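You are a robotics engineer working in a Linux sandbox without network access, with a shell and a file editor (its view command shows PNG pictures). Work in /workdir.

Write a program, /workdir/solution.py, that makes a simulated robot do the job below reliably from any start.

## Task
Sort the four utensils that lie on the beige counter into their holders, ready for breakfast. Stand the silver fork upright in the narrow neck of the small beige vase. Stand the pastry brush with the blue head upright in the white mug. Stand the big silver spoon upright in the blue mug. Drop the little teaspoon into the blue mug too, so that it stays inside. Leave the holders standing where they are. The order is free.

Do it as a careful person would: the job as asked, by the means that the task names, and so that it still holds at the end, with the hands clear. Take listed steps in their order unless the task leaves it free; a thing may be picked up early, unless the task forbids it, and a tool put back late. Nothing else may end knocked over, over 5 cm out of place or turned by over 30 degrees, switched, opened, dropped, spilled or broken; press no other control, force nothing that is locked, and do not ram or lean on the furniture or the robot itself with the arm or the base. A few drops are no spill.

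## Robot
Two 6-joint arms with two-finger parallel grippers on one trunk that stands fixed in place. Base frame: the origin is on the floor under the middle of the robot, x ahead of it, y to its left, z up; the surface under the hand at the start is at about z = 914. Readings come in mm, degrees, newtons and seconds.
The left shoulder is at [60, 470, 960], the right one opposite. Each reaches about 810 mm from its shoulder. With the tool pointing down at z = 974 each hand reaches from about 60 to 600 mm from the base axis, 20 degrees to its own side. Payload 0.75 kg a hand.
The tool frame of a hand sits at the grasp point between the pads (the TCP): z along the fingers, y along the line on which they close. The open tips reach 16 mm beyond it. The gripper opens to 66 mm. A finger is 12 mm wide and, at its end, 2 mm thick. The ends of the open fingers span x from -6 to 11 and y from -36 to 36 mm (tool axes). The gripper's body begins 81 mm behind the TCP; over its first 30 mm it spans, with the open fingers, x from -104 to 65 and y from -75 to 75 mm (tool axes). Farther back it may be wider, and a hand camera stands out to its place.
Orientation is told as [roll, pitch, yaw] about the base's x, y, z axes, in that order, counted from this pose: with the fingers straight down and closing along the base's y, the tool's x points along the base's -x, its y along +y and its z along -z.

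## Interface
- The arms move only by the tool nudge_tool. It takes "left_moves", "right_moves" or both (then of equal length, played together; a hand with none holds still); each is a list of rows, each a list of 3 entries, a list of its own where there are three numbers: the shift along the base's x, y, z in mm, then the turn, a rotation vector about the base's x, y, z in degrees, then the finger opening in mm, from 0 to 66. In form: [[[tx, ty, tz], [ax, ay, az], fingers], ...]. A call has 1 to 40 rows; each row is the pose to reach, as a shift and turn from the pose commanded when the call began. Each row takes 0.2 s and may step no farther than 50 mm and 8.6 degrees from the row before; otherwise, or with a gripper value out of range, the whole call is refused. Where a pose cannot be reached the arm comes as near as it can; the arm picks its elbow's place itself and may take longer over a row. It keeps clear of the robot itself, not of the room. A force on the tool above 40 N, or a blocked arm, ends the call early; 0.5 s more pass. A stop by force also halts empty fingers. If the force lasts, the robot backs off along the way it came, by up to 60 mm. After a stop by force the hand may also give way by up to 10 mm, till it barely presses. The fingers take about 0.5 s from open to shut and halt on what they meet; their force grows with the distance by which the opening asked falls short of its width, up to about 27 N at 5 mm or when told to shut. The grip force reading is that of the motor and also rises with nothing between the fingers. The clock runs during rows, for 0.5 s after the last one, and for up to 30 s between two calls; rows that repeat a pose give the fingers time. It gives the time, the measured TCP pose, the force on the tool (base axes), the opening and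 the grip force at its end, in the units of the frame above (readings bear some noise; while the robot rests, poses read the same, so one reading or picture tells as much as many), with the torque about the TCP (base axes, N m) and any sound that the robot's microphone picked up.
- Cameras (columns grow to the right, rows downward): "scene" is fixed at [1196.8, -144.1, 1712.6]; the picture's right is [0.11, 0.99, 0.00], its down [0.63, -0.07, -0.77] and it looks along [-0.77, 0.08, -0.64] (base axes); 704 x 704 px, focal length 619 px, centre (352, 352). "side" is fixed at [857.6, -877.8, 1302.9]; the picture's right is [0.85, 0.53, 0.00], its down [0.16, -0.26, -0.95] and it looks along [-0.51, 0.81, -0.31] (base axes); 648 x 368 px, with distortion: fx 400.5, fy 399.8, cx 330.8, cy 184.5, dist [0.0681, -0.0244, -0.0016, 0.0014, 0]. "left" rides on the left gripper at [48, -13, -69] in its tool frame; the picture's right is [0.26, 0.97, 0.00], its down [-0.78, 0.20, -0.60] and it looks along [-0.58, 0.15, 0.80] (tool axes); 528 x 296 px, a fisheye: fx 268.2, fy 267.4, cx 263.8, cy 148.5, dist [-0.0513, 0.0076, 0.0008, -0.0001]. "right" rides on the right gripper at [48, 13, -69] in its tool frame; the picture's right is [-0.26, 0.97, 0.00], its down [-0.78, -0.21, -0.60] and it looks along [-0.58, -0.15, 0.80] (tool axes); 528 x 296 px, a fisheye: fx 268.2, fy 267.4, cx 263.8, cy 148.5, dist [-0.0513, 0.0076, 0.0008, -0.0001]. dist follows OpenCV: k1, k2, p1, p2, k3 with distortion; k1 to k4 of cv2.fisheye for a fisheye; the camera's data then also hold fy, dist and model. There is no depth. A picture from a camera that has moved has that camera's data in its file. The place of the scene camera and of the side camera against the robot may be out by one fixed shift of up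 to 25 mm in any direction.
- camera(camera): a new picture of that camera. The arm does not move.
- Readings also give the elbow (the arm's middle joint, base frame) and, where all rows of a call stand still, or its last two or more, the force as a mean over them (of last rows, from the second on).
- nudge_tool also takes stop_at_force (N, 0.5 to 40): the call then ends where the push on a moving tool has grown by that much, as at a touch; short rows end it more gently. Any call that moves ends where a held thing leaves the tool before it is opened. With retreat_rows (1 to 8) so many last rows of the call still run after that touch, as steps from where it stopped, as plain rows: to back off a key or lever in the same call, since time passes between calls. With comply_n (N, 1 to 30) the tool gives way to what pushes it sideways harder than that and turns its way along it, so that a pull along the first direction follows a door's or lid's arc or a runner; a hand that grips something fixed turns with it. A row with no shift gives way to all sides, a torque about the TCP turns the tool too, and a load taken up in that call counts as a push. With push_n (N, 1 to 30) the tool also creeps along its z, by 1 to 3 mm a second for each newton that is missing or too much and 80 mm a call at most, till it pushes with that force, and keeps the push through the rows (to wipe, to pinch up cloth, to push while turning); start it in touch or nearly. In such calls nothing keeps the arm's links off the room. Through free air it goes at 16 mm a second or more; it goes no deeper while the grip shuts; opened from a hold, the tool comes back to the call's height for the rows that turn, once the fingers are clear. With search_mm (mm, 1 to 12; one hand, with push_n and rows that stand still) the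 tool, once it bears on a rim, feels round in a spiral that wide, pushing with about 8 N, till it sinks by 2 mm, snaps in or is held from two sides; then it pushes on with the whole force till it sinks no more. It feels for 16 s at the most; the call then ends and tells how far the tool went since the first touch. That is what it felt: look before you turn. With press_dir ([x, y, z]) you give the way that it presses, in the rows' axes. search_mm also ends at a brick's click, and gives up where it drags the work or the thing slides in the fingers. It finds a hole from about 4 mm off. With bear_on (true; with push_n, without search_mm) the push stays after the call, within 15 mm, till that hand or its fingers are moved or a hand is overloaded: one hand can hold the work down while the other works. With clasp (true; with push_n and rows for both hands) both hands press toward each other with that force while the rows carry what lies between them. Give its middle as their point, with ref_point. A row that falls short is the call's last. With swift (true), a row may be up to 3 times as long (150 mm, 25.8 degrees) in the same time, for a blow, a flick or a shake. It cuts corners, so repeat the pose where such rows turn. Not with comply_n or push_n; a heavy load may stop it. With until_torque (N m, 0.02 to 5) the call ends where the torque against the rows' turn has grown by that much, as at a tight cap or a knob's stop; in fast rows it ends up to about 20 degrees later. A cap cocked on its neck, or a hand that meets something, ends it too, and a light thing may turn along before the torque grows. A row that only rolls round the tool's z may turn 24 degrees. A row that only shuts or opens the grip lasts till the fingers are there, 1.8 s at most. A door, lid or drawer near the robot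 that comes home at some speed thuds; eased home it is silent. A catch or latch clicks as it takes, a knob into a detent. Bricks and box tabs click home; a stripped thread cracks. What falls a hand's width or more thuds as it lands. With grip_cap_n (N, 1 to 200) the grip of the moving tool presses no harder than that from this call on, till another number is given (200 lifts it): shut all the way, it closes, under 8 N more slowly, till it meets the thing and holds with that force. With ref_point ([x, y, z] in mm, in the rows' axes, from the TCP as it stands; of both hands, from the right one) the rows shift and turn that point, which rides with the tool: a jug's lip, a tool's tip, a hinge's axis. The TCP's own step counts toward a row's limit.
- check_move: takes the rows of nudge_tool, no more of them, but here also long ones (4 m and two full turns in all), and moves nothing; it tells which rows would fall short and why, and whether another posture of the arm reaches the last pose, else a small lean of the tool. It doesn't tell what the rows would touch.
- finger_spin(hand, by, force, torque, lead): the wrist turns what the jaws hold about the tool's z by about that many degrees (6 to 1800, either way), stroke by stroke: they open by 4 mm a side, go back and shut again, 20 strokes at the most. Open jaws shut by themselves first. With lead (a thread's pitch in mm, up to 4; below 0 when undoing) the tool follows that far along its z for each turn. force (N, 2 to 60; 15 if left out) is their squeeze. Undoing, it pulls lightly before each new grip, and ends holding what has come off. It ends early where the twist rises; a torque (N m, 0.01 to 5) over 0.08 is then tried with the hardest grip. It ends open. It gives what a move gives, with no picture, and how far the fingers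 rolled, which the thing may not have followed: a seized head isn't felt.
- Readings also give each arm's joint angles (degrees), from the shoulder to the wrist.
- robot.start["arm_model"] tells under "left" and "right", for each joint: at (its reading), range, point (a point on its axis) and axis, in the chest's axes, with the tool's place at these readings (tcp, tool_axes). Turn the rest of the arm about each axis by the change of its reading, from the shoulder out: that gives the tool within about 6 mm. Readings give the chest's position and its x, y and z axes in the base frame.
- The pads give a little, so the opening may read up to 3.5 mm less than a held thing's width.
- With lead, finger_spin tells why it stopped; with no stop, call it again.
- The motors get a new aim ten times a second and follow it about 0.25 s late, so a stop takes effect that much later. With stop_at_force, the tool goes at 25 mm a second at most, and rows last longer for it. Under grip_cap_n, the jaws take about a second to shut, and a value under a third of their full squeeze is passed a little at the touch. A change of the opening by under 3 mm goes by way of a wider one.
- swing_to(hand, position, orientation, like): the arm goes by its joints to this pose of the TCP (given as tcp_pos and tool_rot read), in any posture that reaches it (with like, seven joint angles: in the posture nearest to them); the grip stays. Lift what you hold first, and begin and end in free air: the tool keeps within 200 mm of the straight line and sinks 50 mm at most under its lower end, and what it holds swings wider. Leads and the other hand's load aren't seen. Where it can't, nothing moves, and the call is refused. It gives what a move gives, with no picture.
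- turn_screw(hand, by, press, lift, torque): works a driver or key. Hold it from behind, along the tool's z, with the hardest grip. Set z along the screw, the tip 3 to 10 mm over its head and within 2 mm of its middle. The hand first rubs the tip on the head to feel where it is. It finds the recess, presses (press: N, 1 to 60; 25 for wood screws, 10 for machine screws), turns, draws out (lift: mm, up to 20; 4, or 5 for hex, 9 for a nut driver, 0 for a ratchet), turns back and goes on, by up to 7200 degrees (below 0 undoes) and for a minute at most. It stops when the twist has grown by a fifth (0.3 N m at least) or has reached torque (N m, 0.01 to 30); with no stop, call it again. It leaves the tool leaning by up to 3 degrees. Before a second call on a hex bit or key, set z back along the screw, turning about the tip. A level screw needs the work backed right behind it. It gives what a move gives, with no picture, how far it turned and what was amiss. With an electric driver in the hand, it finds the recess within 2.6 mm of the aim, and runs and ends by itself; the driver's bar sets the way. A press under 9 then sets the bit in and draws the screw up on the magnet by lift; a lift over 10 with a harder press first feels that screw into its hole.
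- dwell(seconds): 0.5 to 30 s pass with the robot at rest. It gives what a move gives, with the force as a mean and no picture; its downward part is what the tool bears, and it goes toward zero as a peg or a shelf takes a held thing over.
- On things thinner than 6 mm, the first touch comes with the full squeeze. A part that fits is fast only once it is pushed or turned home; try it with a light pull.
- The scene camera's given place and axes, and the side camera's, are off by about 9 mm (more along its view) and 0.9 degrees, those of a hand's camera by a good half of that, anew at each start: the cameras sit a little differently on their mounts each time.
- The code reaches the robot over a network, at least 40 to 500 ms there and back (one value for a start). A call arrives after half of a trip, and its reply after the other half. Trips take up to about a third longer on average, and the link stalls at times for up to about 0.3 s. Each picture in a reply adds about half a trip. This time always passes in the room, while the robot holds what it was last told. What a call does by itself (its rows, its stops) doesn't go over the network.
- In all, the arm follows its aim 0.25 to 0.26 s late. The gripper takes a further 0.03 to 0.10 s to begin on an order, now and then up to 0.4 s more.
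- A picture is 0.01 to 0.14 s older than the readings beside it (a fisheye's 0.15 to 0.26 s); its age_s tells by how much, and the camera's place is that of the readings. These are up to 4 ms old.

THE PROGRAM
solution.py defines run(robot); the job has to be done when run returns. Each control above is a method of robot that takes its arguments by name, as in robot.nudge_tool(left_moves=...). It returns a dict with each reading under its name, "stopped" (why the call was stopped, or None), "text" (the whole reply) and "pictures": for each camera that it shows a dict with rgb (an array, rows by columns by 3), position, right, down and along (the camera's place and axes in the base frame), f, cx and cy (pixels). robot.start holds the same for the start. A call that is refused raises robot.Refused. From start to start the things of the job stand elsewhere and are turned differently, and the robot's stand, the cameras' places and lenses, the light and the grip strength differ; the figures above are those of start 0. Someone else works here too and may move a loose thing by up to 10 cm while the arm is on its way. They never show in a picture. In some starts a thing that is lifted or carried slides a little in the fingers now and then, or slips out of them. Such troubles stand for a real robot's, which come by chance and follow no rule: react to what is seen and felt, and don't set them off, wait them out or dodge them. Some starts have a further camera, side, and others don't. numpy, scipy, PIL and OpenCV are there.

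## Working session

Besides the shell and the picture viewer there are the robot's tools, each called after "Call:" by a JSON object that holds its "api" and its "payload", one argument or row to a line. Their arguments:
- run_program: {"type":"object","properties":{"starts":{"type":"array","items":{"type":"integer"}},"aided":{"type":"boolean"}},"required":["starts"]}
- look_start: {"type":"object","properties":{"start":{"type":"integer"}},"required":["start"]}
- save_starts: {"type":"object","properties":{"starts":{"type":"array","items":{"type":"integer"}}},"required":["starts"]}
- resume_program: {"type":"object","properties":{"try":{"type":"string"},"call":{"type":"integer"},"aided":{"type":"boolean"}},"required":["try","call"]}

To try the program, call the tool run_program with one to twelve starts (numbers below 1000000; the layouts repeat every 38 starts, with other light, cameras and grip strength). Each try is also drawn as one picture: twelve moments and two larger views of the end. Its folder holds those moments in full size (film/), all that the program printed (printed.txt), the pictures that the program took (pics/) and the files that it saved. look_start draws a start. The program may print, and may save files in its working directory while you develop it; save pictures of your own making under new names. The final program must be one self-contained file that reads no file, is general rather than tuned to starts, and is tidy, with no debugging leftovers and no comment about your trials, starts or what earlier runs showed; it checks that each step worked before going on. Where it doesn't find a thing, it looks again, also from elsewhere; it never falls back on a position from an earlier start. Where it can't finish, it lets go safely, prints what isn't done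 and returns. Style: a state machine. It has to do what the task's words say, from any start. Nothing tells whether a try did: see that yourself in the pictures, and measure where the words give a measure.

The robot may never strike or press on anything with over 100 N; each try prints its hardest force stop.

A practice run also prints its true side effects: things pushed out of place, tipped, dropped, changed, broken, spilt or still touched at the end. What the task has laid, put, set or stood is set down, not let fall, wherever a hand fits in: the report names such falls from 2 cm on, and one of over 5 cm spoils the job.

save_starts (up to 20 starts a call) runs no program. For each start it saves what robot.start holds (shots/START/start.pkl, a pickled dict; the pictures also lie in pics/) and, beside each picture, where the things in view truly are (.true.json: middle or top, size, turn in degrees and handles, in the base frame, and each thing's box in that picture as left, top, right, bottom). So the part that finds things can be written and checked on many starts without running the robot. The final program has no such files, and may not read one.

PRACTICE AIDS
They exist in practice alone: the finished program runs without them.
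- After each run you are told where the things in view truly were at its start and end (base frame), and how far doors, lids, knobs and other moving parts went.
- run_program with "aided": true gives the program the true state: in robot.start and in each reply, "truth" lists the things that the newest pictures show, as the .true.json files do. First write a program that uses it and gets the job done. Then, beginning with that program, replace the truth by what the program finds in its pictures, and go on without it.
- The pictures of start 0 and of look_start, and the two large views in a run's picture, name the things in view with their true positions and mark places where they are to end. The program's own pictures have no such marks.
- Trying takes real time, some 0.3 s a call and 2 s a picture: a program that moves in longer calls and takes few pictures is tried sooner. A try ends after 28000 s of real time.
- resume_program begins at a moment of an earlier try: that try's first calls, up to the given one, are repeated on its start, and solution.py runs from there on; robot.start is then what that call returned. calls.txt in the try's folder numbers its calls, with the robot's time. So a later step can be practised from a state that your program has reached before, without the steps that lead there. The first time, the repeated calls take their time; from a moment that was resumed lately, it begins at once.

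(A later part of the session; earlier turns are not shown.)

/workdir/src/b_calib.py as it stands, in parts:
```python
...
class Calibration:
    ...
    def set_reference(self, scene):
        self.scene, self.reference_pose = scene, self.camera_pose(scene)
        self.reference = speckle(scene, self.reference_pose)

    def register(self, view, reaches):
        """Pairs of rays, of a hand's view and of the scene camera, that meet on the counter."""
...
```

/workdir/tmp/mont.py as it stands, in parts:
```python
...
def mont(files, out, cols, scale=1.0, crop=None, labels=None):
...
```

```bash
cd /workdir; ls -R src tmp dev | head -60; cat src/a_geom.py
```

```text
dev:
base.py
base2.py
kin.py

src:
a_geom.py
b_calib.py

tmp:
cal_003_start0.pkl
cal_003_start12.pkl
collect.py
fit2.py
fitm.py
free_003_start0.pkl
free_003_start12.pkl
lib.py
m1.png
m2.png
mont.py
ov.py
reg_003_start0.pkl
reg_003_start12.pkl
t1.py
tex.py
import itertools
from dataclasses import dataclass, field, replace

import cv2
import numpy as np
from scipy.optimize import least_squares, minimize
from scipy.spatial.transform import Rotation

# Lengths are in mm and angles in degrees, in the robot's base frame.
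COUNTER = 914.0
UP = np.array([0.0, 0.0, 1.0])
HANDS = ("left", "right")
OTHER = {"left": "right", "right": "left"}
SIDE = {"left": 1.0, "right": -1.0}


# ------------------------------------------------------------------ geometry

def sind(a):
    return np.sin(np.radians(a))


def cosd(a):
    return np.cos(np.radians(a))


def norm(v):
    return np.linalg.norm(v, axis=-1)


def unit(v):
    v = np.asarray(v, float)
    return v / (norm(v)[..., None] + 1e-12)


def wrap(a):
    return (a + 180.0) % 360.0 - 180.0


def heading(a):
    """Level unit vector(s) at the angle a from the base's x."""
    a = np.asarray(a, float)
    return np.stack([cosd(a), sind(a), np.zeros_like(a)], -1)


def bearing(v):
    return np.degrees(np.arctan2(v[..., 1], v[..., 0]))


def about(axis, a):
    """Rotation matrix (or a stack of them) about the axis 0, 1 or 2."""
    a = np.asarray(a, float)
    i, j = (axis + 1) % 3, (axis + 2) % 3
    m = np.zeros(a.shape + (3, 3))
    m[..., axis, axis] = 1.0
    m[..., i, i] = m[..., j, j] = cosd(a)
    m[..., j, i] = sind(a)
    m[..., i, j] = -sind(a)
    return m


def turn(vector):
    return Rotation.from_rotvec(vector, degrees=True).as_matrix()


def turn_vector(matrix):
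    return Rotation.from_matrix(matrix).as_rotvec(degrees=True)


def frame(z, x_hint):
    """Axes (as columns) with the given z, and x as near to the hint as can be."""
    z = unit(z)
    y = unit(np.cross(z, x_hint))
    return np.stack([np.cross(y, z), y, np.broadcast_to(z, y.shape)], -1)


class Pose:
    """A place p and axes R, or stacks of them."""

    def __init__(self, p, R):
        self.p, self.R = np.asarray(p, float), np.asarray(R, float)

    def __matmul__(self, other):
        return Pose(self.p + (self.R @ other.p[..., None])[..., 0], self.R @ other.R)

    def __getitem__(self, index):
        return Pose(self.p[index], self.R[index])

    def inverse(self):
        back = np.swapaxes(self.R, -1, -2)
        return Pose(-(back @ self.p[..., None])[..., 0], back)

    def apply(self, points):
        return np.asarray(points, float) @ np.swapaxes(self.R, -1, -2) + self.p[..., None, :]

    def point(self, local):
        return self.p + self.R @ np.asarray(local, float)

    def shifted(self, shift):
        return Pose(self.p + shift, self.R)

    def adjusted(self, change):
        """Shifted by change[:3] and turned about its own place by change[3:]."""
        return Pose(self.p + change[:3], turn(change[3:]) @ self.R)


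# ---------------------------------------------------------------- kinematics

TOOL_DOWN = np.diag([-1.0, 1.0, -1.0])
TOOL_IN_LINK = np.array([[0.0, 0.0, 1.0], [0.0, 1.0, 0.0], [-1.0, 0.0, 0.0]])
UPPER_ARM = np.array([60.0, 0.0, 300.0])
FOREARM = 300.0
WRIST_TO_TCP = 200.0
SHOULDER = {hand: np.array([60.0, 470.0 * SIDE[hand], 960.0]) for hand in HANDS}


def arm_joints(hand, q):
    """Elbow, wrist and the forearm's axes for joint angles q (waist first)."""
    waist = about(2, q[..., 0])
    elbow = SHOULDER[hand] + waist @ about(1, q[..., 1]) @ UPPER_ARM
    forearm = waist @ about(1, q[..., 1] + q[..., 2] - 90.0)
    return elbow, elbow + FOREARM * forearm[..., 0], forearm


def forward(hand, q):
    _, wrist, forearm = arm_joints(hand, q)
    R = forearm @ about(0, q[..., 3]) @ about(1, q[..., 4]) @ about(0, q[..., 5]) @ TOOL_IN_LINK
    return Pose(wrist + WRIST_TO_TCP * R[..., 2], R)


def inverse(hand, pose):
    """Joint angles with the wrist bent the positive way; out of reach, the arm is straight."""
    w = pose.p - WRIST_TO_TCP * pose.R[..., 2] - SHOULDER[hand]
    upper, span = norm(UPPER_ARM), norm(w)
    crank = np.degrees(np.arctan2(UPPER_ARM[0], UPPER_ARM[2]))

    def corner(a, b, opposite):
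        return np.degrees(np.arccos(np.clip((a * a + b * b - opposite ** 2) / (2 * a * b), -1, 1)))

    waist = bearing(w)
    shoulder = np.degrees(np.arctan2(norm(w[..., :2]), w[..., 2])) - corner(upper, span, FOREARM) - crank
    elbow = 180.0 - corner(upper, FOREARM, span) + crank
    forearm = about(2, waist) @ about(1, shoulder + elbow - 90.0)
    W = np.swapaxes(forearm, -1, -2) @ pose.R @ TOOL_IN_LINK.T
    wrist = np.degrees([np.arctan2(W[..., 1, 0], -W[..., 2, 0]),
                        np.arccos(np.clip(W[..., 0, 0], -1, 1)),
                        np.arctan2(W[..., 0, 1], W[..., 0, 2])])
    return np.stack([waist, shoulder, elbow, *wrist], -1)


def read_pose(reply, hand):
    R = Rotation.from_euler("xyz", reply[f"{hand}_tool_rot"], degrees=True).as_matrix()
    return Pose(reply[f"{hand}_tcp_pos"], R @ TOOL_DOWN)


# ------------------------------------------------------------------- cameras

class View:
    """One picture with the lens and the pose of its camera."""

    def __init__(self, name, picture):
        self.name = name
        self.rgb = np.ascontiguousarray(picture["rgb"])
        axes = np.column_stack([picture["right"], picture["down"], picture["along"]])
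        self.stated = Pose(picture["position"], Rotation.from_matrix(axes).as_matrix())
        self.pose = self.stated
        self.focal = np.array([picture["f"], picture.get("fy", picture["f"])], float)
        self.centre = np.array([picture["cx"], picture["cy"]], float) - 0.5
        self.fisheye = picture["dist"] if picture.get("model") == "fisheye" else None
        self.joints = {}
        self.cache = {}

    def stretch(self, angle):
        return np.polyval([*self.fisheye[::-1], 1.0], angle * angle)

    def project(self, points, pose=None):
        pose = pose or self.pose
        v = (np.asarray(points, float) - pose.p) @ pose.R
        if self.fisheye is None:
            flat = v[..., :2] / np.maximum(v[..., 2:], 1e-3)
        else:
            radius = np.hypot(v[..., 0], v[..., 1]) + 1e-9
            angle = np.arctan2(radius, v[..., 2])
            flat = v[..., :2] * (angle * self.stretch(np.minimum(angle, 1.5)) / radius)[..., None]
        return flat * self.focal + self.centre

    def rays(self, pixels):
        """Unit rays in the camera's own axes."""
        flat = (np.asarray(pixels, float) - self.centre) / self.focal
        if self.fisheye is None:
            return unit(np.concatenate([flat, np.ones_like(flat[..., :1])], -1))
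        angle = radius = norm(flat)[..., None] + 1e-9
        for _ in range(8):
            angle = radius / self.stretch(angle)
        return np.concatenate([flat * np.sin(angle) / radius, np.cos(angle)], -1)

    def pixel_size(self, points):
        return norm(points - self.pose.p) / self.focal[0]


def hit_level(pose, rays, height=COUNTER):
    d = rays @ pose.R.T
    return pose.p + d * ((height - pose.p[2]) / np.minimum(d[..., 2:], -1e-3))


def sample(image, pixels, how=cv2.INTER_LINEAR):
    """Image values at pixel places of any shape; zero outside the picture."""
    flat = np.clip(pixels.reshape(-1, 2), -1e4, 1e4).astype(np.float32)
    count = len(flat)
    flat = np.resize(flat, (-(-count // 512), 512, 2))
    values = cv2.remap(image, flat, None, how)
    return values.reshape((-1,) + image.shape[2:])[:count].reshape(pixels.shape[:-1] + image.shape[2:])


def blur(image, sigma):
    return cv2.GaussianBlur(image, (0, 0), sigma)


def grow(mask, radius):
    disc = cv2.getStructuringElement(cv2.MORPH_ELLIPSE, (2 * radius + 1,) * 2)
    return cv2.dilate(mask.astype(np.uint8), disc) > 0


class Chart:
    """A level grid over the counter, on which pictures are laid out as if seen from above."""

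    def __init__(self, step, low=(220.0, -780.0), high=(940.0, 780.0)):
        self.step, self.low = step, np.array(low, float)
        axes = [np.arange(a, b, step) for a, b in zip(low, high)]
        self.xy = np.stack(np.meshgrid(*axes, indexing="ij"), -1)
        self.shape = self.xy.shape[:2]

    def points(self, height=COUNTER):
        return np.concatenate([self.xy, np.full(self.shape + (1,), height)], -1)

    def at(self, image, xy):
        return sample(image, ((xy[..., :2] - self.low) / self.step)[..., ::-1])
```

```bash
cd /workdir; cat src/b_calib.py; cat tmp/lib.py tmp/t1.py tmp/mont.py
```

```text
# --------------------------------------------------------------- calibration

SPECKLE_CHART = Chart(1.25)
PATCH = 20
SCENE_DOUBT = [20.0, 20.0, 20.0, 1.0, 1.0, 1.0]
JOINT_DOUBT = [1.5, 0.5, 0.5, 4.0, 3.0, 4.0]
MOUNT_DOUBT = [5.0, 5.0, 5.0, 0.5, 0.5, 0.5]


def speckle(view, pose):
    """The counter's fine grain as the view shows it from above, and where it shows it."""
    rgb = view.rgb.astype(np.float32)
    light = rgb.mean(2)
    plain = (light > 0.55 * np.percentile(light, 80)) & (rgb.min(2) < 250) & (rgb[..., 2] > 0.45 * rgb[..., 0])
    plain = ~grow(~np.pad(plain, 1), 2)[1:-1, 1:-1]
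    points = SPECKLE_CHART.points()
    pixels = view.project(points, pose)
    smear = norm(points - pose.p) ** 2 / abs(pose.p[2] - COUNTER) / view.focal[0]
    mask = (sample(plain.astype(np.uint8), pixels, cv2.INTER_NEAREST) * (smear < 3.5)).astype(np.float32)
    grey = sample(np.log(rgb + 8) @ np.float32([0.2, 0.35, 0.45]), pixels, cv2.INTER_CUBIC)

    def smooth(image, sigma):
        return blur(image * mask, sigma) / (blur(mask, sigma) + 1e-4)

    grain = smooth(grey, 0.9) - smooth(grey, 3.0)
    grain /= np.sqrt(smooth(grain * grain, 8.0)) + 1e-3
    return np.clip(grain, -2.5, 2.5) * mask, mask


def match_patches(seen, reference, reach):
    """Where patches of one grain map lie in another: two arrays of counter places."""
    (grain, mask), (known, known_mask) = seen, reference
    cover = cv2.blur(mask * known_mask, (2 * PATCH, 2 * PATCH))
    pairs = []
    for i, j in itertools.product(*(range(PATCH, n - PATCH, 24) for n in grain.shape)):
        if cover[i, j] < 0.6:
            continue
        top, left = max(0, i - PATCH - reach), max(0, j - PATCH - reach)
        fit = cv2.matchTemplate(known[top:i + PATCH + reach, left:j + PATCH + reach],
                                grain[i - PATCH:i + PATCH, j - PATCH:j + PATCH], cv2.TM_CCORR)
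        a, b = np.unravel_index(fit.argmax(), fit.shape)
        if 0 < a < fit.shape[0] - 1 and 0 < b < fit.shape[1] - 1 and fit[a, b] > 0.2 * 4 * PATCH ** 2:
            di, dj = ((lo - hi) / (2 * (lo - 2 * mid + hi) - 1e-6)
                      for lo, mid, hi in (fit[a - 1:a + 2, b], fit[a, b - 1:b + 2]))
            pairs.append([[i, j], [top + PATCH + a + di, left + PATCH + b + dj]])
    pairs = SPECKLE_CHART.low + SPECKLE_CHART.step * np.reshape(pairs, (-1, 2, 2))
    return pairs[:, 0], pairs[:, 1]


def on_counter(xy):
    return np.concatenate([xy, np.full(xy.shape[:-1] + (1,), COUNTER)], -1)


class Calibration:
    """Errors of the joints, of the hand cameras' mounts and of the scene camera's pose.

    They are fitted so that the counter's grain lies at the same places in all pictures.
    """

    def __init__(self, start):
        self.doubt = np.array(SCENE_DOUBT + 2 * (JOINT_DOUBT + MOUNT_DOUBT))
        self.errors = np.zeros(len(self.doubt))
        self.mount = {hand: read_pose(start, hand).inverse() @ View(hand, start["pictures"][hand]).stated
                      for hand in HANDS}
        self.scene = self.reference = self.reference_pose = None
        self.ties = []

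    def arm_errors(self, hand, errors=None):
        """The joints' offsets and the mount's error."""
        return (self.errors if errors is None else errors)[6:].reshape(2, 2, 6)[HANDS.index(hand)]

    def offsets(self, hand):
        return self.arm_errors(hand)[0]

    def camera_on_tool(self, hand, errors=None):
        return self.mount[hand].adjusted(self.arm_errors(hand, errors)[1])

    def camera_pose(self, view, errors=None):
        errors = self.errors if errors is None else errors
        if view.name not in HANDS:
            return view.stated.adjusted(errors[:6])
        q = view.joints[view.name] + self.arm_errors(view.name, errors)[0]
        return forward(view.name, q) @ self.camera_on_tool(view.name, errors)

    def set_reference(self, scene):
        self.scene, self.reference_pose = scene, self.camera_pose(scene)
        self.reference = speckle(scene, self.reference_pose)

    def register(self, view, reaches):
        """Pairs of rays, of a hand's view and of the scene camera, that meet on the counter."""
        guess = pose = self.camera_pose(view)
        for reach in reaches:
            here, there = match_patches(speckle(view, pose), self.reference, reach)
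            if len(here) < 6:
                return None
            _, agree = cv2.estimateAffine2D(here.astype(np.float32), there.astype(np.float32),
                                            ransacReprojThreshold=3.0, maxIters=5000)
            agree = agree.ravel() > 0
            rays, there = unit(on_counter(here[agree]) - pose.p) @ pose.R, on_counter(there[agree])

            def misfit(change):
                miss = hit_level(guess.adjusted(change), rays) - there
                return np.r_[miss[:, :2].ravel(), change / [30, 30, 30, 5, 5, 5]]

            begin = np.r_[pose.p - guess.p, turn_vector(pose.R @ guess.R.T)]
            pose = guess.adjusted(least_squares(misfit, begin, loss="soft_l1").x)
        good = norm(hit_level(pose, rays) - there) < 1.5
        if good.sum() < 12:
            return None
        return rays[good], unit(there[good] - self.reference_pose.p) @ self.reference_pose.R

    def learn(self, view):
        """Take a hand camera's picture into the fit; False if it shows too little counter."""
        count = sum(tie[0].name == view.name for tie in self.ties)
        pairs = self.register(view, (48, 10, 4) if count < 3 else (12, 4))
        if pairs is None:
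            return False
        keep = np.linspace(0, len(pairs[0]) - 1, min(len(pairs[0]), 30)).astype(int)
        self.ties.append((view, pairs[0][keep], pairs[1][keep]))

        def misfit(errors):
            scene = self.camera_pose(self.scene, errors)
            miss = np.concatenate([(hit_level(self.camera_pose(seen, errors), rays) - hit_level(scene, scene_rays))[:, :2]
                                   for seen, rays, scene_rays in self.ties]).ravel() / 1.5
            return np.r_[miss / (1 + (miss / 2) ** 2) ** 0.25, errors / self.doubt]

        self.errors = least_squares(misfit, self.errors, method="lm", x_scale=self.doubt, max_nfev=300).x
        return True
import glob, pickle, sys, json, time, os
sys.path.insert(0,'/workdir/tmp')
for _f in sorted(glob.glob('/workdir/src/[a-z]_*.py')): exec(compile(open(_f).read(),_f,'exec'))
from mont import mont
np.set_printoptions(suppress=True,linewidth=200,precision=2)
def things(T):
    o={}; mugs=sorted([t for t in T if t['name']=='mug'],key=lambda t:t['centre'][1])
    for t in T:
        if 'size' not in t: continue
        d=heading(t['yaw']); c=np.array(t['centre']); n=t['name']
        if n=='mug': n='white' if t is mugs[0] else 'blue'; c=c-18.3*d
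        o[{'small vase':'vase','pastry brush':'brush'}.get(n,n)]=dict(c=c,d=d,yaw=t['yaw'],size=t['size'],raw=t)
    return o
def load_views(run,learn=True):
    L=pickle.load(open(f'/workdir/runs/{run}/log.pkl','rb')); start=L[0][2]
    cal=Calibration(start); views=[]; last=start
    for n,k,r in L:
        if 'right_tcp_pos' in r: last=r
        for name,p in r.get('pictures',{}).items():
            if name=='side': continue
            v=View(name,p); v.joints={h:inverse(h,read_pose(last,h)) for h in HANDS}; v.truth=r.get('truth'); v.grip={h:last[h+'_grip_width'] for h in HANDS}
            if name in HANDS: v.joints[name]=inverse(name,v.stated@cal.mount[name].inverse())
            views.append(v)
    cal.set_reference([v for v in views if v.name=='scene'][0])
    if learn:
        for v in views:
            if v.name in HANDS: v.ok=cal.learn(v)
        for v in views: v.pose=cal.camera_pose(v)
    return cal,views,start
from lib import *
for run in ('003_start0','003_start12'):
    cal,views,start=load_views(run,False)
    hv={h:[v for v in views if v.name==h] for h in HANDS}
    order=[hv[h][i] for i in [0]+list(range(4,17)) for h in HANDS]
    hist=[]
    for v in order:
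        t=time.time(); ok=cal.learn(v); hist.append(cal.errors.copy()); 
    print(cal.errors.reshape(5,6), time.time()-t)
    sc=cal.camera_pose(cal.scene)
    print('rms',[round(float(np.sqrt(((hit_level(cal.camera_pose(s),r)-hit_level(sc,sr))**2).sum(1).mean())),1) for s,r,sr in cal.ties])
    rng=np.random.default_rng(0)
    Q=np.c_[rng.uniform(-50,0,50),rng.uniform(10,50,50),rng.uniform(30,90,50),rng.uniform(-70,70,50),rng.uniform(20,100,50),rng.uniform(-170,170,50)]
    for i,e in enumerate(hist[:14]):
        print(i+1,[round(float(norm(forward(h,Q+cal.arm_errors(h,e)[0]).p-forward(h,Q+cal.offsets(h)).p).mean()),1) for h in HANDS], (hit_level(cal.camera_pose(cal.scene,e),np.array([0,0,1.]))-hit_level(sc,np.array([0,0,1.]))))
    for v in views: v.pose=cal.camera_pose(v)
    pickle.dump((cal.errors,[(v.name,v.pose.p,v.pose.R) for v in views]),open(f'cal_{run}.pkl','wb'))
import sys, cv2, numpy as np
def mont(files, out, cols, scale=1.0, crop=None, labels=None):
    ims=[]
    for i,f in enumerate(files):
        im=cv2.imread(f) if isinstance(f,str) else f.copy()
        if crop: im=im[crop[1]:crop[3],crop[0]:crop[2]]
        im=cv2.resize(im,None,fx=scale,fy=scale,interpolation=cv2.INTER_AREA if scale<1 else cv2.INTER_CUBIC)
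        if labels: cv2.putText(im,str(labels[i]),(5,18),0,0.6,(0,255,0),2)
        ims.append(im)
    h=max(i.shape[0] for i in ims); w=max(i.shape[1] for i in ims)
    rows=(len(ims)+cols-1)//cols
    M=np.zeros((rows*h,cols*w,3),np.uint8)
    for k,im in enumerate(ims):
        M[k//cols*h:k//cols*h+im.shape[0],k%cols*w:k%cols*w+im.shape[1]]=im
    cv2.imwrite(out,M)
```

```bash
cd /workdir; cat dev/base.py dev/base2.py; cat solution.py | tail -80; ls runs runs/*; cat shots/0/pics/000_scene.true.json
```

```text
import numpy as np, pickle, time
from scipy.spatial.transform import Rotation as Rot
R0=np.diag([-1.,1.,-1.])
def rpy2R(r): return Rot.from_euler('xyz',r,degrees=True).as_matrix()@R0
def R2rpy(R): return Rot.from_matrix(R@R0.T).as_euler('xyz',degrees=True)
def rv(v): return Rot.from_rotvec(v,degrees=True).as_matrix()
def tovec(R): return Rot.from_matrix(R).as_rotvec(degrees=True)
class Rob:
    def __init__(s,robot):
        s.r=robot; s.last=robot.start; s.log=[('start',{},robot.start)]
        s.cmd={h:s.pose(h) for h in('left','right')}; s.g={'left':66,'right':66}
    def pose(s,h): return np.array(s.last[h+'_tcp_pos'],float),rpy2R(s.last[h+'_tool_rot'])
    def call(s,name,**k):
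        t=time.time(); r=getattr(s.r,name)(**k)
        if 'left_tcp_pos' in r: s.last=r
        s.log.append((name,k,r)); print(len(s.log)-1,name,'real %.1f'%(time.time()-t),'t',r.get('time'),'stopped',r.get('stopped'),list(r.get('pictures',{})))
        return r
    def go(s,h,p,R=None,g=None,step=30,astep=7,hold=2,**k):
        p0,R0_=s.cmd[h]; R=R0_ if R is None else R; p=np.array(p,float)
        if g is not None: s.g[h]=g
        d=p-p0; v=tovec(R@R0_.T); n=int(max(1,np.ceil(np.linalg.norm(d)/step),np.ceil(np.linalg.norm(v)/astep)))
        rows=[[(d*i/n).tolist(),(v*i/n).tolist(),s.g[h]] for i in list(range(1,n+1))+[n]*hold]
        r=s.call('nudge_tool',**{h+'_moves':rows},**k); s.cmd[h]=(p,R)
        m,Rm=s.pose(h)
        print('   cmd',p.round(1),'err',(m-p).round(1),tovec(Rm@R.T).round(1),'F',r[h+'_contact_force'],'grip',r[h+'_grip_width'],r[h+'_grip_force'],'q',r[h+'_joint angles'])
        return r
    def save(s): pickle.dump(s.log,open('log.pkl','wb'))
def swing(b,h,p,R,q=None):
    qs=ik(h,p,R)
    if not qs: print('no ik',p); return False
    cur=fromread(h,b.last[h+'_joint angles'])
    q=min(qs,key=lambda q:abs(q-cur).sum()) if q is None else q
    try: r=b.call('swing_to',hand=h,position=list(map(float,p)),orientation=R2rpy(R).tolist(),like=list(map(float,toread(h,q))))
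    except b.r.Refused as e: print('refused',e); return False
    b.cmd[h]=(np.array(p,float),R); m,Rm=b.pose(h)
    print('   swing',np.round(p),'err',(m-p).round(1),tovec(Rm@R.T).round(1),'q',q.round(),fromread(h,r[h+'_joint angles']).round())
    return True
def lookpose(h,target,d,roll):
    d=unit(d); C=frame(d,roll); C=np.c_[np.cross(C[:,0],C[:,2]),C[:,0],C[:,2]]
    R=Rot.from_matrix(C@CAMR[h].T).as_matrix(); return R
def things(T):
    o={}; mugs=sorted([t for t in T if t['name']=='mug'],key=lambda t:t['centre'][1])
    for t in T:
        if 'size' not in t: continue
        d=np.array([np.cos(np.radians(t['yaw'])),np.sin(np.radians(t['yaw'])),0]); c=np.array(t['centre'])
        n=t['name']
        if n=='mug': n='white' if t is mugs[0] else 'blue'; c=c-18.3*d
        o[{'small vase':'vase','pastry brush':'brush'}.get(n,n)]=dict(c=c,d=d,yaw=t['yaw'],size=t['size'],raw=t)
    return o
def jmove(b,h,p,R,g=None,q=None,hold=2):
    cur=fromread(h,b.last[h+'_joint angles']); qs=ik(h,p,R)
    if not qs: print('NO IK',p); return False
    p0,R0_=b.cmd[h]; c=ik(h,p0,R0_)
    if c: cur=min(c,key=lambda q:abs(q-cur).sum())
    q=min(qs,key=lambda q:abs(q-cur).sum()) if q is None else q
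    if g is not None: b.g[h]=g
    n=1
    while True:
        P=[fk(h,cur+(q-cur)*i/n) for i in range(n+1)]
        if all(np.linalg.norm(P[i+1][0]-P[i][0])<35 and np.linalg.norm(tovec(P[i+1][1]@P[i][1].T))<8 for i in range(n)): break
        n+=1
    P=P[1:]+[P[-1]]*hold
    while P:
        C,P=P[:40],P[40:]; p0,R0_=b.cmd[h]
        r=b.call('nudge_tool',**{h+'_moves':[[(a-p0).tolist(),tovec(A@R0_.T).tolist(),b.g[h]] for a,A in C]}); b.cmd[h]=C[-1]
    m,Rm=b.pose(h)
    print('   jmove',np.round(p),'err',(m-p).round(1),tovec(Rm@R.T).round(1),'q',q.round(),fromread(h,r[h+'_joint angles']).round(),r[h+'_grip_width'])
    return True
def tell(b,name,h):
    for t in b.last['truth']:
        if name in t['name'] and (name!='spoon' or t['name']=='spoon'):
            p,R=b.pose(h); c=np.array(t['centre']); d=unit(c-t['handles'][0])
            print('   TRUTH',name,t['centre'],'yaw',t['yaw'],'tilt',t['tilt'],t['foot_top_z'],'in tool c',((c-p)@R).round(1),'d',(d@R).round(2))
    print('   swing',np.round(p),'err',(m-p).round(1),tovec(Rm@R.T).round(1),'q',q.round(),fromread(h,r[h+'_joint angles']).round())
    return True
def lookpose(h,target,d,roll):
    d=unit(d); C=frame(d,roll); C=np.c_[np.cross(C[:,0],C[:,2]),C[:,0],C[:,2]]
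    R=Rot.from_matrix(C@CAMR[h].T).as_matrix(); return R
def things(T):
    o={}; mugs=sorted([t for t in T if t['name']=='mug'],key=lambda t:t['centre'][1])
    for t in T:
        if 'size' not in t: continue
        d=np.array([np.cos(np.radians(t['yaw'])),np.sin(np.radians(t['yaw'])),0]); c=np.array(t['centre'])
        n=t['name']
        if n=='mug': n='white' if t is mugs[0] else 'blue'; c=c-18.3*d
        o[{'small vase':'vase','pastry brush':'brush'}.get(n,n)]=dict(c=c,d=d,yaw=t['yaw'],size=t['size'],raw=t)
    return o
def jmove(b,h,p,R,g=None,q=None,hold=2):
    cur=fromread(h,b.last[h+'_joint angles']); qs=ik(h,p,R)
    if not qs: print('NO IK',p); return False
    p0,R0_=b.cmd[h]; c=ik(h,p0,R0_)
    if c: cur=min(c,key=lambda q:abs(q-cur).sum())
    q=min(qs,key=lambda q:abs(q-cur).sum()) if q is None else q
    if g is not None: b.g[h]=g
    n=1
    while True:
        P=[fk(h,cur+(q-cur)*i/n) for i in range(n+1)]
        if all(np.linalg.norm(P[i+1][0]-P[i][0])<35 and np.linalg.norm(tovec(P[i+1][1]@P[i][1].T))<8 for i in range(n)): break
        n+=1
    P=P[1:]+[P[-1]]*hold
    while P:
        C,P=P[:40],P[40:]; p0,R0_=b.cmd[h]
        r=b.call('nudge_tool',**{h+'_moves':[[(a-p0).tolist(),tovec(A@R0_.T).tolist(),b.g[h]] for a,A in C]}); b.cmd[h]=C[-1]
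    m,Rm=b.pose(h)
    print('   jmove',np.round(p),'err',(m-p).round(1),tovec(Rm@R.T).round(1),'q',q.round(),fromread(h,r[h+'_joint angles']).round(),r[h+'_grip_width'])
    return True
def tell(b,name,h):
    for t in b.last['truth']:
        if name in t['name'] and (name!='spoon' or t['name']=='spoon'):
            p,R=b.pose(h); c=np.array(t['centre']); d=unit(c-t['handles'][0])
            print('   TRUTH',name,t['centre'],'yaw',t['yaw'],'tilt',t['tilt'],t['foot_top_z'],'in tool c',((c-p)@R).round(1),'d',(d@R).round(2))
def run(robot):
    b=Rob(robot)
    try:
        O=things(robot.start['truth'])
        sc=Cam(robot.start['pictures']['scene'])
        h='right'; p=np.array([560,-150,1250.]); v=unit(p-sc.p)
        z=unit(np.cross(v,[0,0,1])); z=z*np.sign(z[1])
        for xh in (np.cross(v,z),-np.cross(v,z),v,-v):
            if jmove(b,h,p,frame(z,xh)): b.call('camera',camera='scene')
        jmove(b,h,SH[h]+[240,0,200],DOWN)
        for name,h,s,a in (('fork','right',125,25),('brush','right',125,-10),('spoon','left',115,0),('teaspoon','left',88,20)):
            o=O[name]; oh='left' if h=='right' else 'right'; sg=1 if h=='right' else -1
            g=o['c']+o['d']*(s-o['size'][0]/2); g[2]=914+16*np.cos(np.radians(a))
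            z=-o['d']*np.sin(np.radians(a))+np.array([0,0,-1])*np.cos(np.radians(a))
            Rs=[R for R in (frame(z,o['d']),frame(z,-o['d'])) if ik(h,g,R) and ik(h,g+[0,0,80],R)]
            if not Rs: print('no pick',name); continue
            R=min(Rs,key=lambda R:abs(ik(h,g,R)[0][5]))
            jmove(b,h,g+[0,0,110] if ik(h,g+[0,0,110],R) else g+[0,0,80],R,g=66); b.call('camera',camera=h)
            b.go(h,g+[0,0,50],g=66); b.call('camera',camera=h)
            b.go(h,g+[0,0,15],g=40); b.call('camera',camera=h)
            b.go(h,g-[0,0,12],stop_at_force=5); b.cmd[h]=(np.r_[g[:2],b.pose(h)[0][2]],R); gp=b.cmd[h][0]
            b.go(h,gp,g=0,hold=3); tell(b,name,h)
            b.go(h,gp+[0,0,80]); tell(b,name,h); b.call('camera',camera=h)
            jmove(b,h,SH[h]+[330,0,200],DOWN@rz(0)); tell(b,name,h)
            # show it: upright, to the other hand
            up=R.T@o['d']
            zz=unit([0.3,sg*1,-np.tan(np.radians(max(a,0)))]); Rv=frame(zz,[0,0,np.sign(up[0])])
            P=np.array([520,-sg*60,1200.])
            if jmove(b,h,P,Rv):
                tell(b,name,h); b.call('camera',camera='scene'); b.call('camera',camera=h)
                for d in ([1,-sg*0.3,-0.1],[0.3,-sg*1,-0.1]):
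                    d=unit(d); Ro=lookpose(oh,P,d,[0,0,-1]); po=P-d*230-Ro@CAMP[oh]
                    if d[0]>.5: continue
                    if jmove(b,oh,po,Ro): b.call('camera',camera=oh)
                Rv2=rz(-sg*80)@Rv
                if jmove(b,h,P,Rv2): b.call('camera',camera=oh); b.call('camera',camera='scene'); tell(b,name,h)
                jmove(b,oh,SH[oh]+[240,0,200],DOWN)
            jmove(b,h,SH[h]+[330,0,200],DOWN@rz(0)); tell(b,name,h)
            jmove(b,h,gp+[0,0,80],R); b.go(h,gp+[0,0,3]); b.go(h,gp+[0,0,3],g=40,hold=3); b.go(h,gp+[0,0,80]); tell(b,name,h)
            jmove(b,h,SH[h]+[240,0,200],DOWN,g=66)
    finally:
        b.save()
runs:
002_start0
003_start0
003_start12
004_start0
004_start12

runs/002_start0:
calls.txt
film
film.png
log.pkl
pics
printed.txt
solution.py

runs/003_start0:
calls.txt
film
film.png
log.pkl
pics
printed.txt
solution.py

runs/003_start12:
calls.txt
film
film.png
log.pkl
pics
printed.txt
solution.py

runs/004_start0:
calls.txt
film
film.png
log.pkl
pics
printed.txt
solution.py

runs/004_start12:
calls.txt
film
film.png
log.pkl
pics
printed.txt
solution.py
{"time_s": 0.0, "things": [{"name": "spoon", "centre": [590.0, 141.0, 923.0], "size": [189.0, 39.0, 18.0], "yaw": 173.0, "tilt": 0, "foot_top_z": [914.0, 932.0], "handles": [[616.0, 138.0, 922.0]], "box": [468, 441, 498, 545]}, {"name": "mug", "centre": [430.0, 31.0, 961.0], "size": [116.0, 78.0, 95.0], "yaw": 27.0, "tilt": 0, "foot_top_z": [914.0, 1009.0], "handles": [[478.0, 55.0, 969.0]], "box": [369, 361, 423, 432]}, {"name": "fork", "centre": [513.0, -432.0, 925.0], "size": [195.0, 25.0, 22.0], "yaw": 77.0, "tilt": 0, "foot_top_z": [914.0, 936.0], "handles": [[507.0, -459.0, 921.0]], "box": [52, 473, 172, 493]}, {"name": "small vase", "centre": [688.0, -122.0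, 959.0], "size": [65.0, 62.0, 91.0], "yaw": -78.0, "tilt": 0, "foot_top_z": [914.0, 1005.0], "box": [293, 512, 341, 581]}, {"name": "pastry brush", "centre": [571.0, -205.0, 920.0], "size": [206.0, 36.0, 11.0], "yaw": -179.0, "tilt": 0, "foot_top_z": [914.0, 925.0], "handles": [[610.0, -204.0, 919.0]], "box": [246, 445, 269, 563]}, {"name": "mug", "centre": [552.0, -118.0, 961.0], "size": [116.0, 78.0, 95.0], "yaw": 3.0, "tilt": 0, "foot_top_z": [914.0, 1009.0], "handles": [[605.0, -115.0, 969.0]], "box": [284, 417, 338, 499]}, {"name": "teaspoon", "centre": [459.0, 263.0, 921.0], "size": [140.0, 29.0, 14.0], "yaw": 40.0, "tilt": 0, "foot_top_z": [914.0, 928.0], "handles": [[444.0, 251.0, 921.0]], "box": [499, 405, 572, 445]}, {"name": "cutlery drawer", "centre": [486.0, 422.0, 751.0], "handles": [[256.0, 422.0, 767.0]], "moves": "slides", "axis": [-1.0, 0.0, 0.0], "now": 0.0, "shut_open": [0.0, 380.0]}]}
```

View /workdir/start0/pics/000_scene.png

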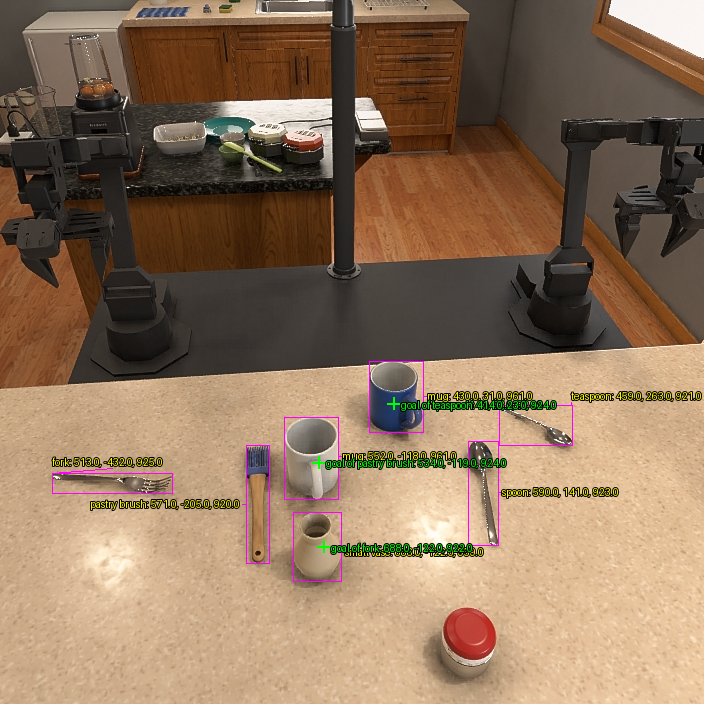

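```bash
cd /workdir/tmp; python -c "
from mont import mont
mont([f'/workdir/shots/{i}/pics/000_scene.png' for i in range(12)],'m1.png',4,0.62,labels=list(range(12)))
"
```

```text
(no output)
```

View /workdir/tmp/m1.png

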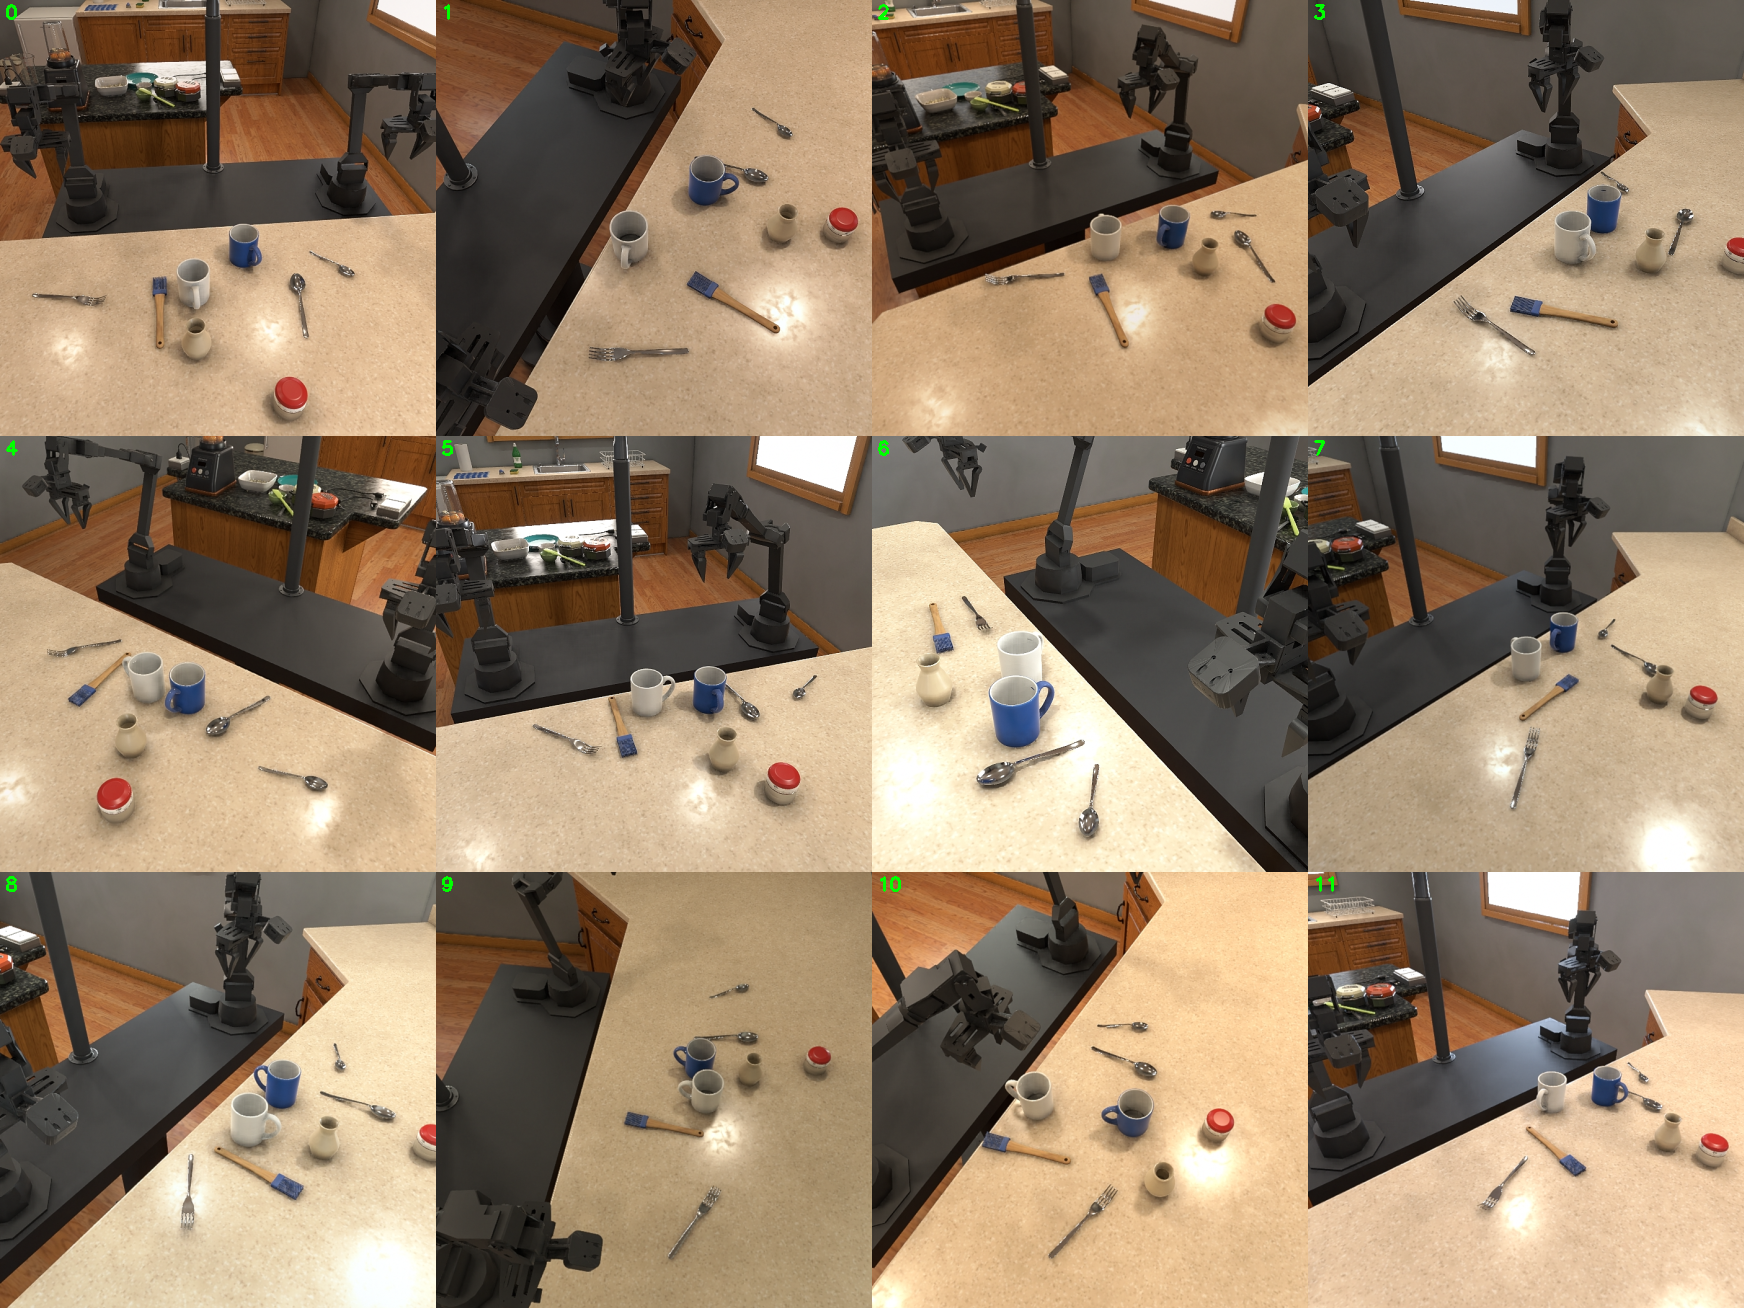

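```bash
cd /workdir; python - <<'E'
s=open('src/b_calib.py').read()
s=s.replace('''        count = sum(tie[0].name == view.name for tie in self.ties)
        pairs = self.register(view, (48, 10, 4) if count < 3 else (12, 4))
        if pairs is None:''','''        pairs = self.register(view, (48, 10, 4))
        if pairs is None:''')
s=s.replace('''max_nfev=300).x
        return True''','''max_nfev=300).x
        self.set_reference(self.scene)
        return True''')
open('src/b_calib.py','w').write(s)
E
cd tmp; time python t1.py
```

```text
[[-25.4   24.23 -33.58   0.29   0.66   0.52]
 [  0.64  -0.26   0.35  -0.51   0.59   3.02]
 [  2.73  -5.43  -1.63   0.22   0.17   0.09]
 [  0.     0.02  -0.35   1.     0.32  -2.6 ]
 [ -5.65   4.79   6.31   0.55  -0.16  -0.09]] 1.9055869579315186
rms [0.7, 0.5, 0.4, 0.4, 0.6, 0.4, 0.9, 0.4, 0.2, 0.5, 0.3, 0.4, 0.6, 0.4, 0.4, 0.5, 0.4, 0.5, 0.3, 0.4, 0.4, 0.4, 0.5, 0.6, 0.4, 0.4, 0.5, 0.5]
1 [11.6, 3.4] [ 1.83 -9.76  0.  ]
2 [7.5, 4.2] [-0.07 -2.77  0.  ]
3 [4.1, 2.4] [-0.54 -1.27  0.  ]
4 [5.6, 8.5] [ 1.29 -0.4   0.  ]
5 [1.1, 1.0] [1.42 0.16 0.  ]
6 [1.2, 0.7] [1.56 0.23 0.  ]
7 [0.9, 0.5] [1.13 0.24 0.  ]
8 [0.9, 0.8] [1.19 0.15 0.  ]
9 [0.3, 0.7] [0.01 0.08 0.  ]
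10 [0.3, 0.9] [-0.06  0.23  0.  ]
11 [0.3, 0.9] [-0.15  0.22  0.  ]
12 [0.3, 0.8] [-0.14  0.11  0.  ]
13 [0.3, 0.5] [-0.11 -0.07  0.  ]
14 [0.2, 0.3] [-0.05 -0.12  0.  ]
[[  2.    11.83 -20.41  -0.38   0.36   1.27]
 [  0.72   0.05   0.04  -0.09  -0.01   0.3 ]
 [ 13.31  -4.3  -15.56  -0.34   0.15   0.01]
 [ -1.33  -0.08  -0.54   5.12  -1.57  -3.43]
 [  0.39   1.83  -2.68   0.4   -0.13  -0.07]] 1.8776259422302246
rms [1.2, 1.8, 0.5, 0.9, 0.4, 1.1, 1.0, 0.8, 0.3, 1.4, 0.4, 2.1, 0.9, 2.3, 0.7, 0.7, 0.5, 1.1, 0.3, 0.6, 0.5, 0.9, 0.7, 1.0, 0.4, 0.7, 0.5, 0.7]
1 [9.8, 14.2] [2.52 6.82 0.  ]
2 [9.7, 15.5] [5.77 5.77 0.  ]
3 [8.6, 8.5] [ 5.47 -0.73 -0.  ]
4 [6.7, 5.5] [ 3.53  1.31 -0.  ]
5 [3.2, 9.7] [-1.14 -1.97 -0.  ]
6 [2.5, 2.1] [ 0.86  0.37 -0.  ]
7 [1.1, 2.2] [-0.61 -0.48 -0.  ]
8 [1.0, 1.1] [-0.45 -1.13 -0.  ]
9 [0.9, 1.2] [-0.22 -1.2  -0.  ]
10 [1.1, 1.0] [-0.48  0.09 -0.  ]
11 [1.0, 0.9] [-0.49  0.06 -0.  ]
12 [0.7, 1.6] [-0.    0.55  0.  ]
13 [0.8, 1.3] [ 0.04  0.19 -0.  ]
14 [0.5, 0.6] [-0.2   0.02 -0.  ]
real	1m38.366s
user	1m36.771s
sys	0m3.408s
```

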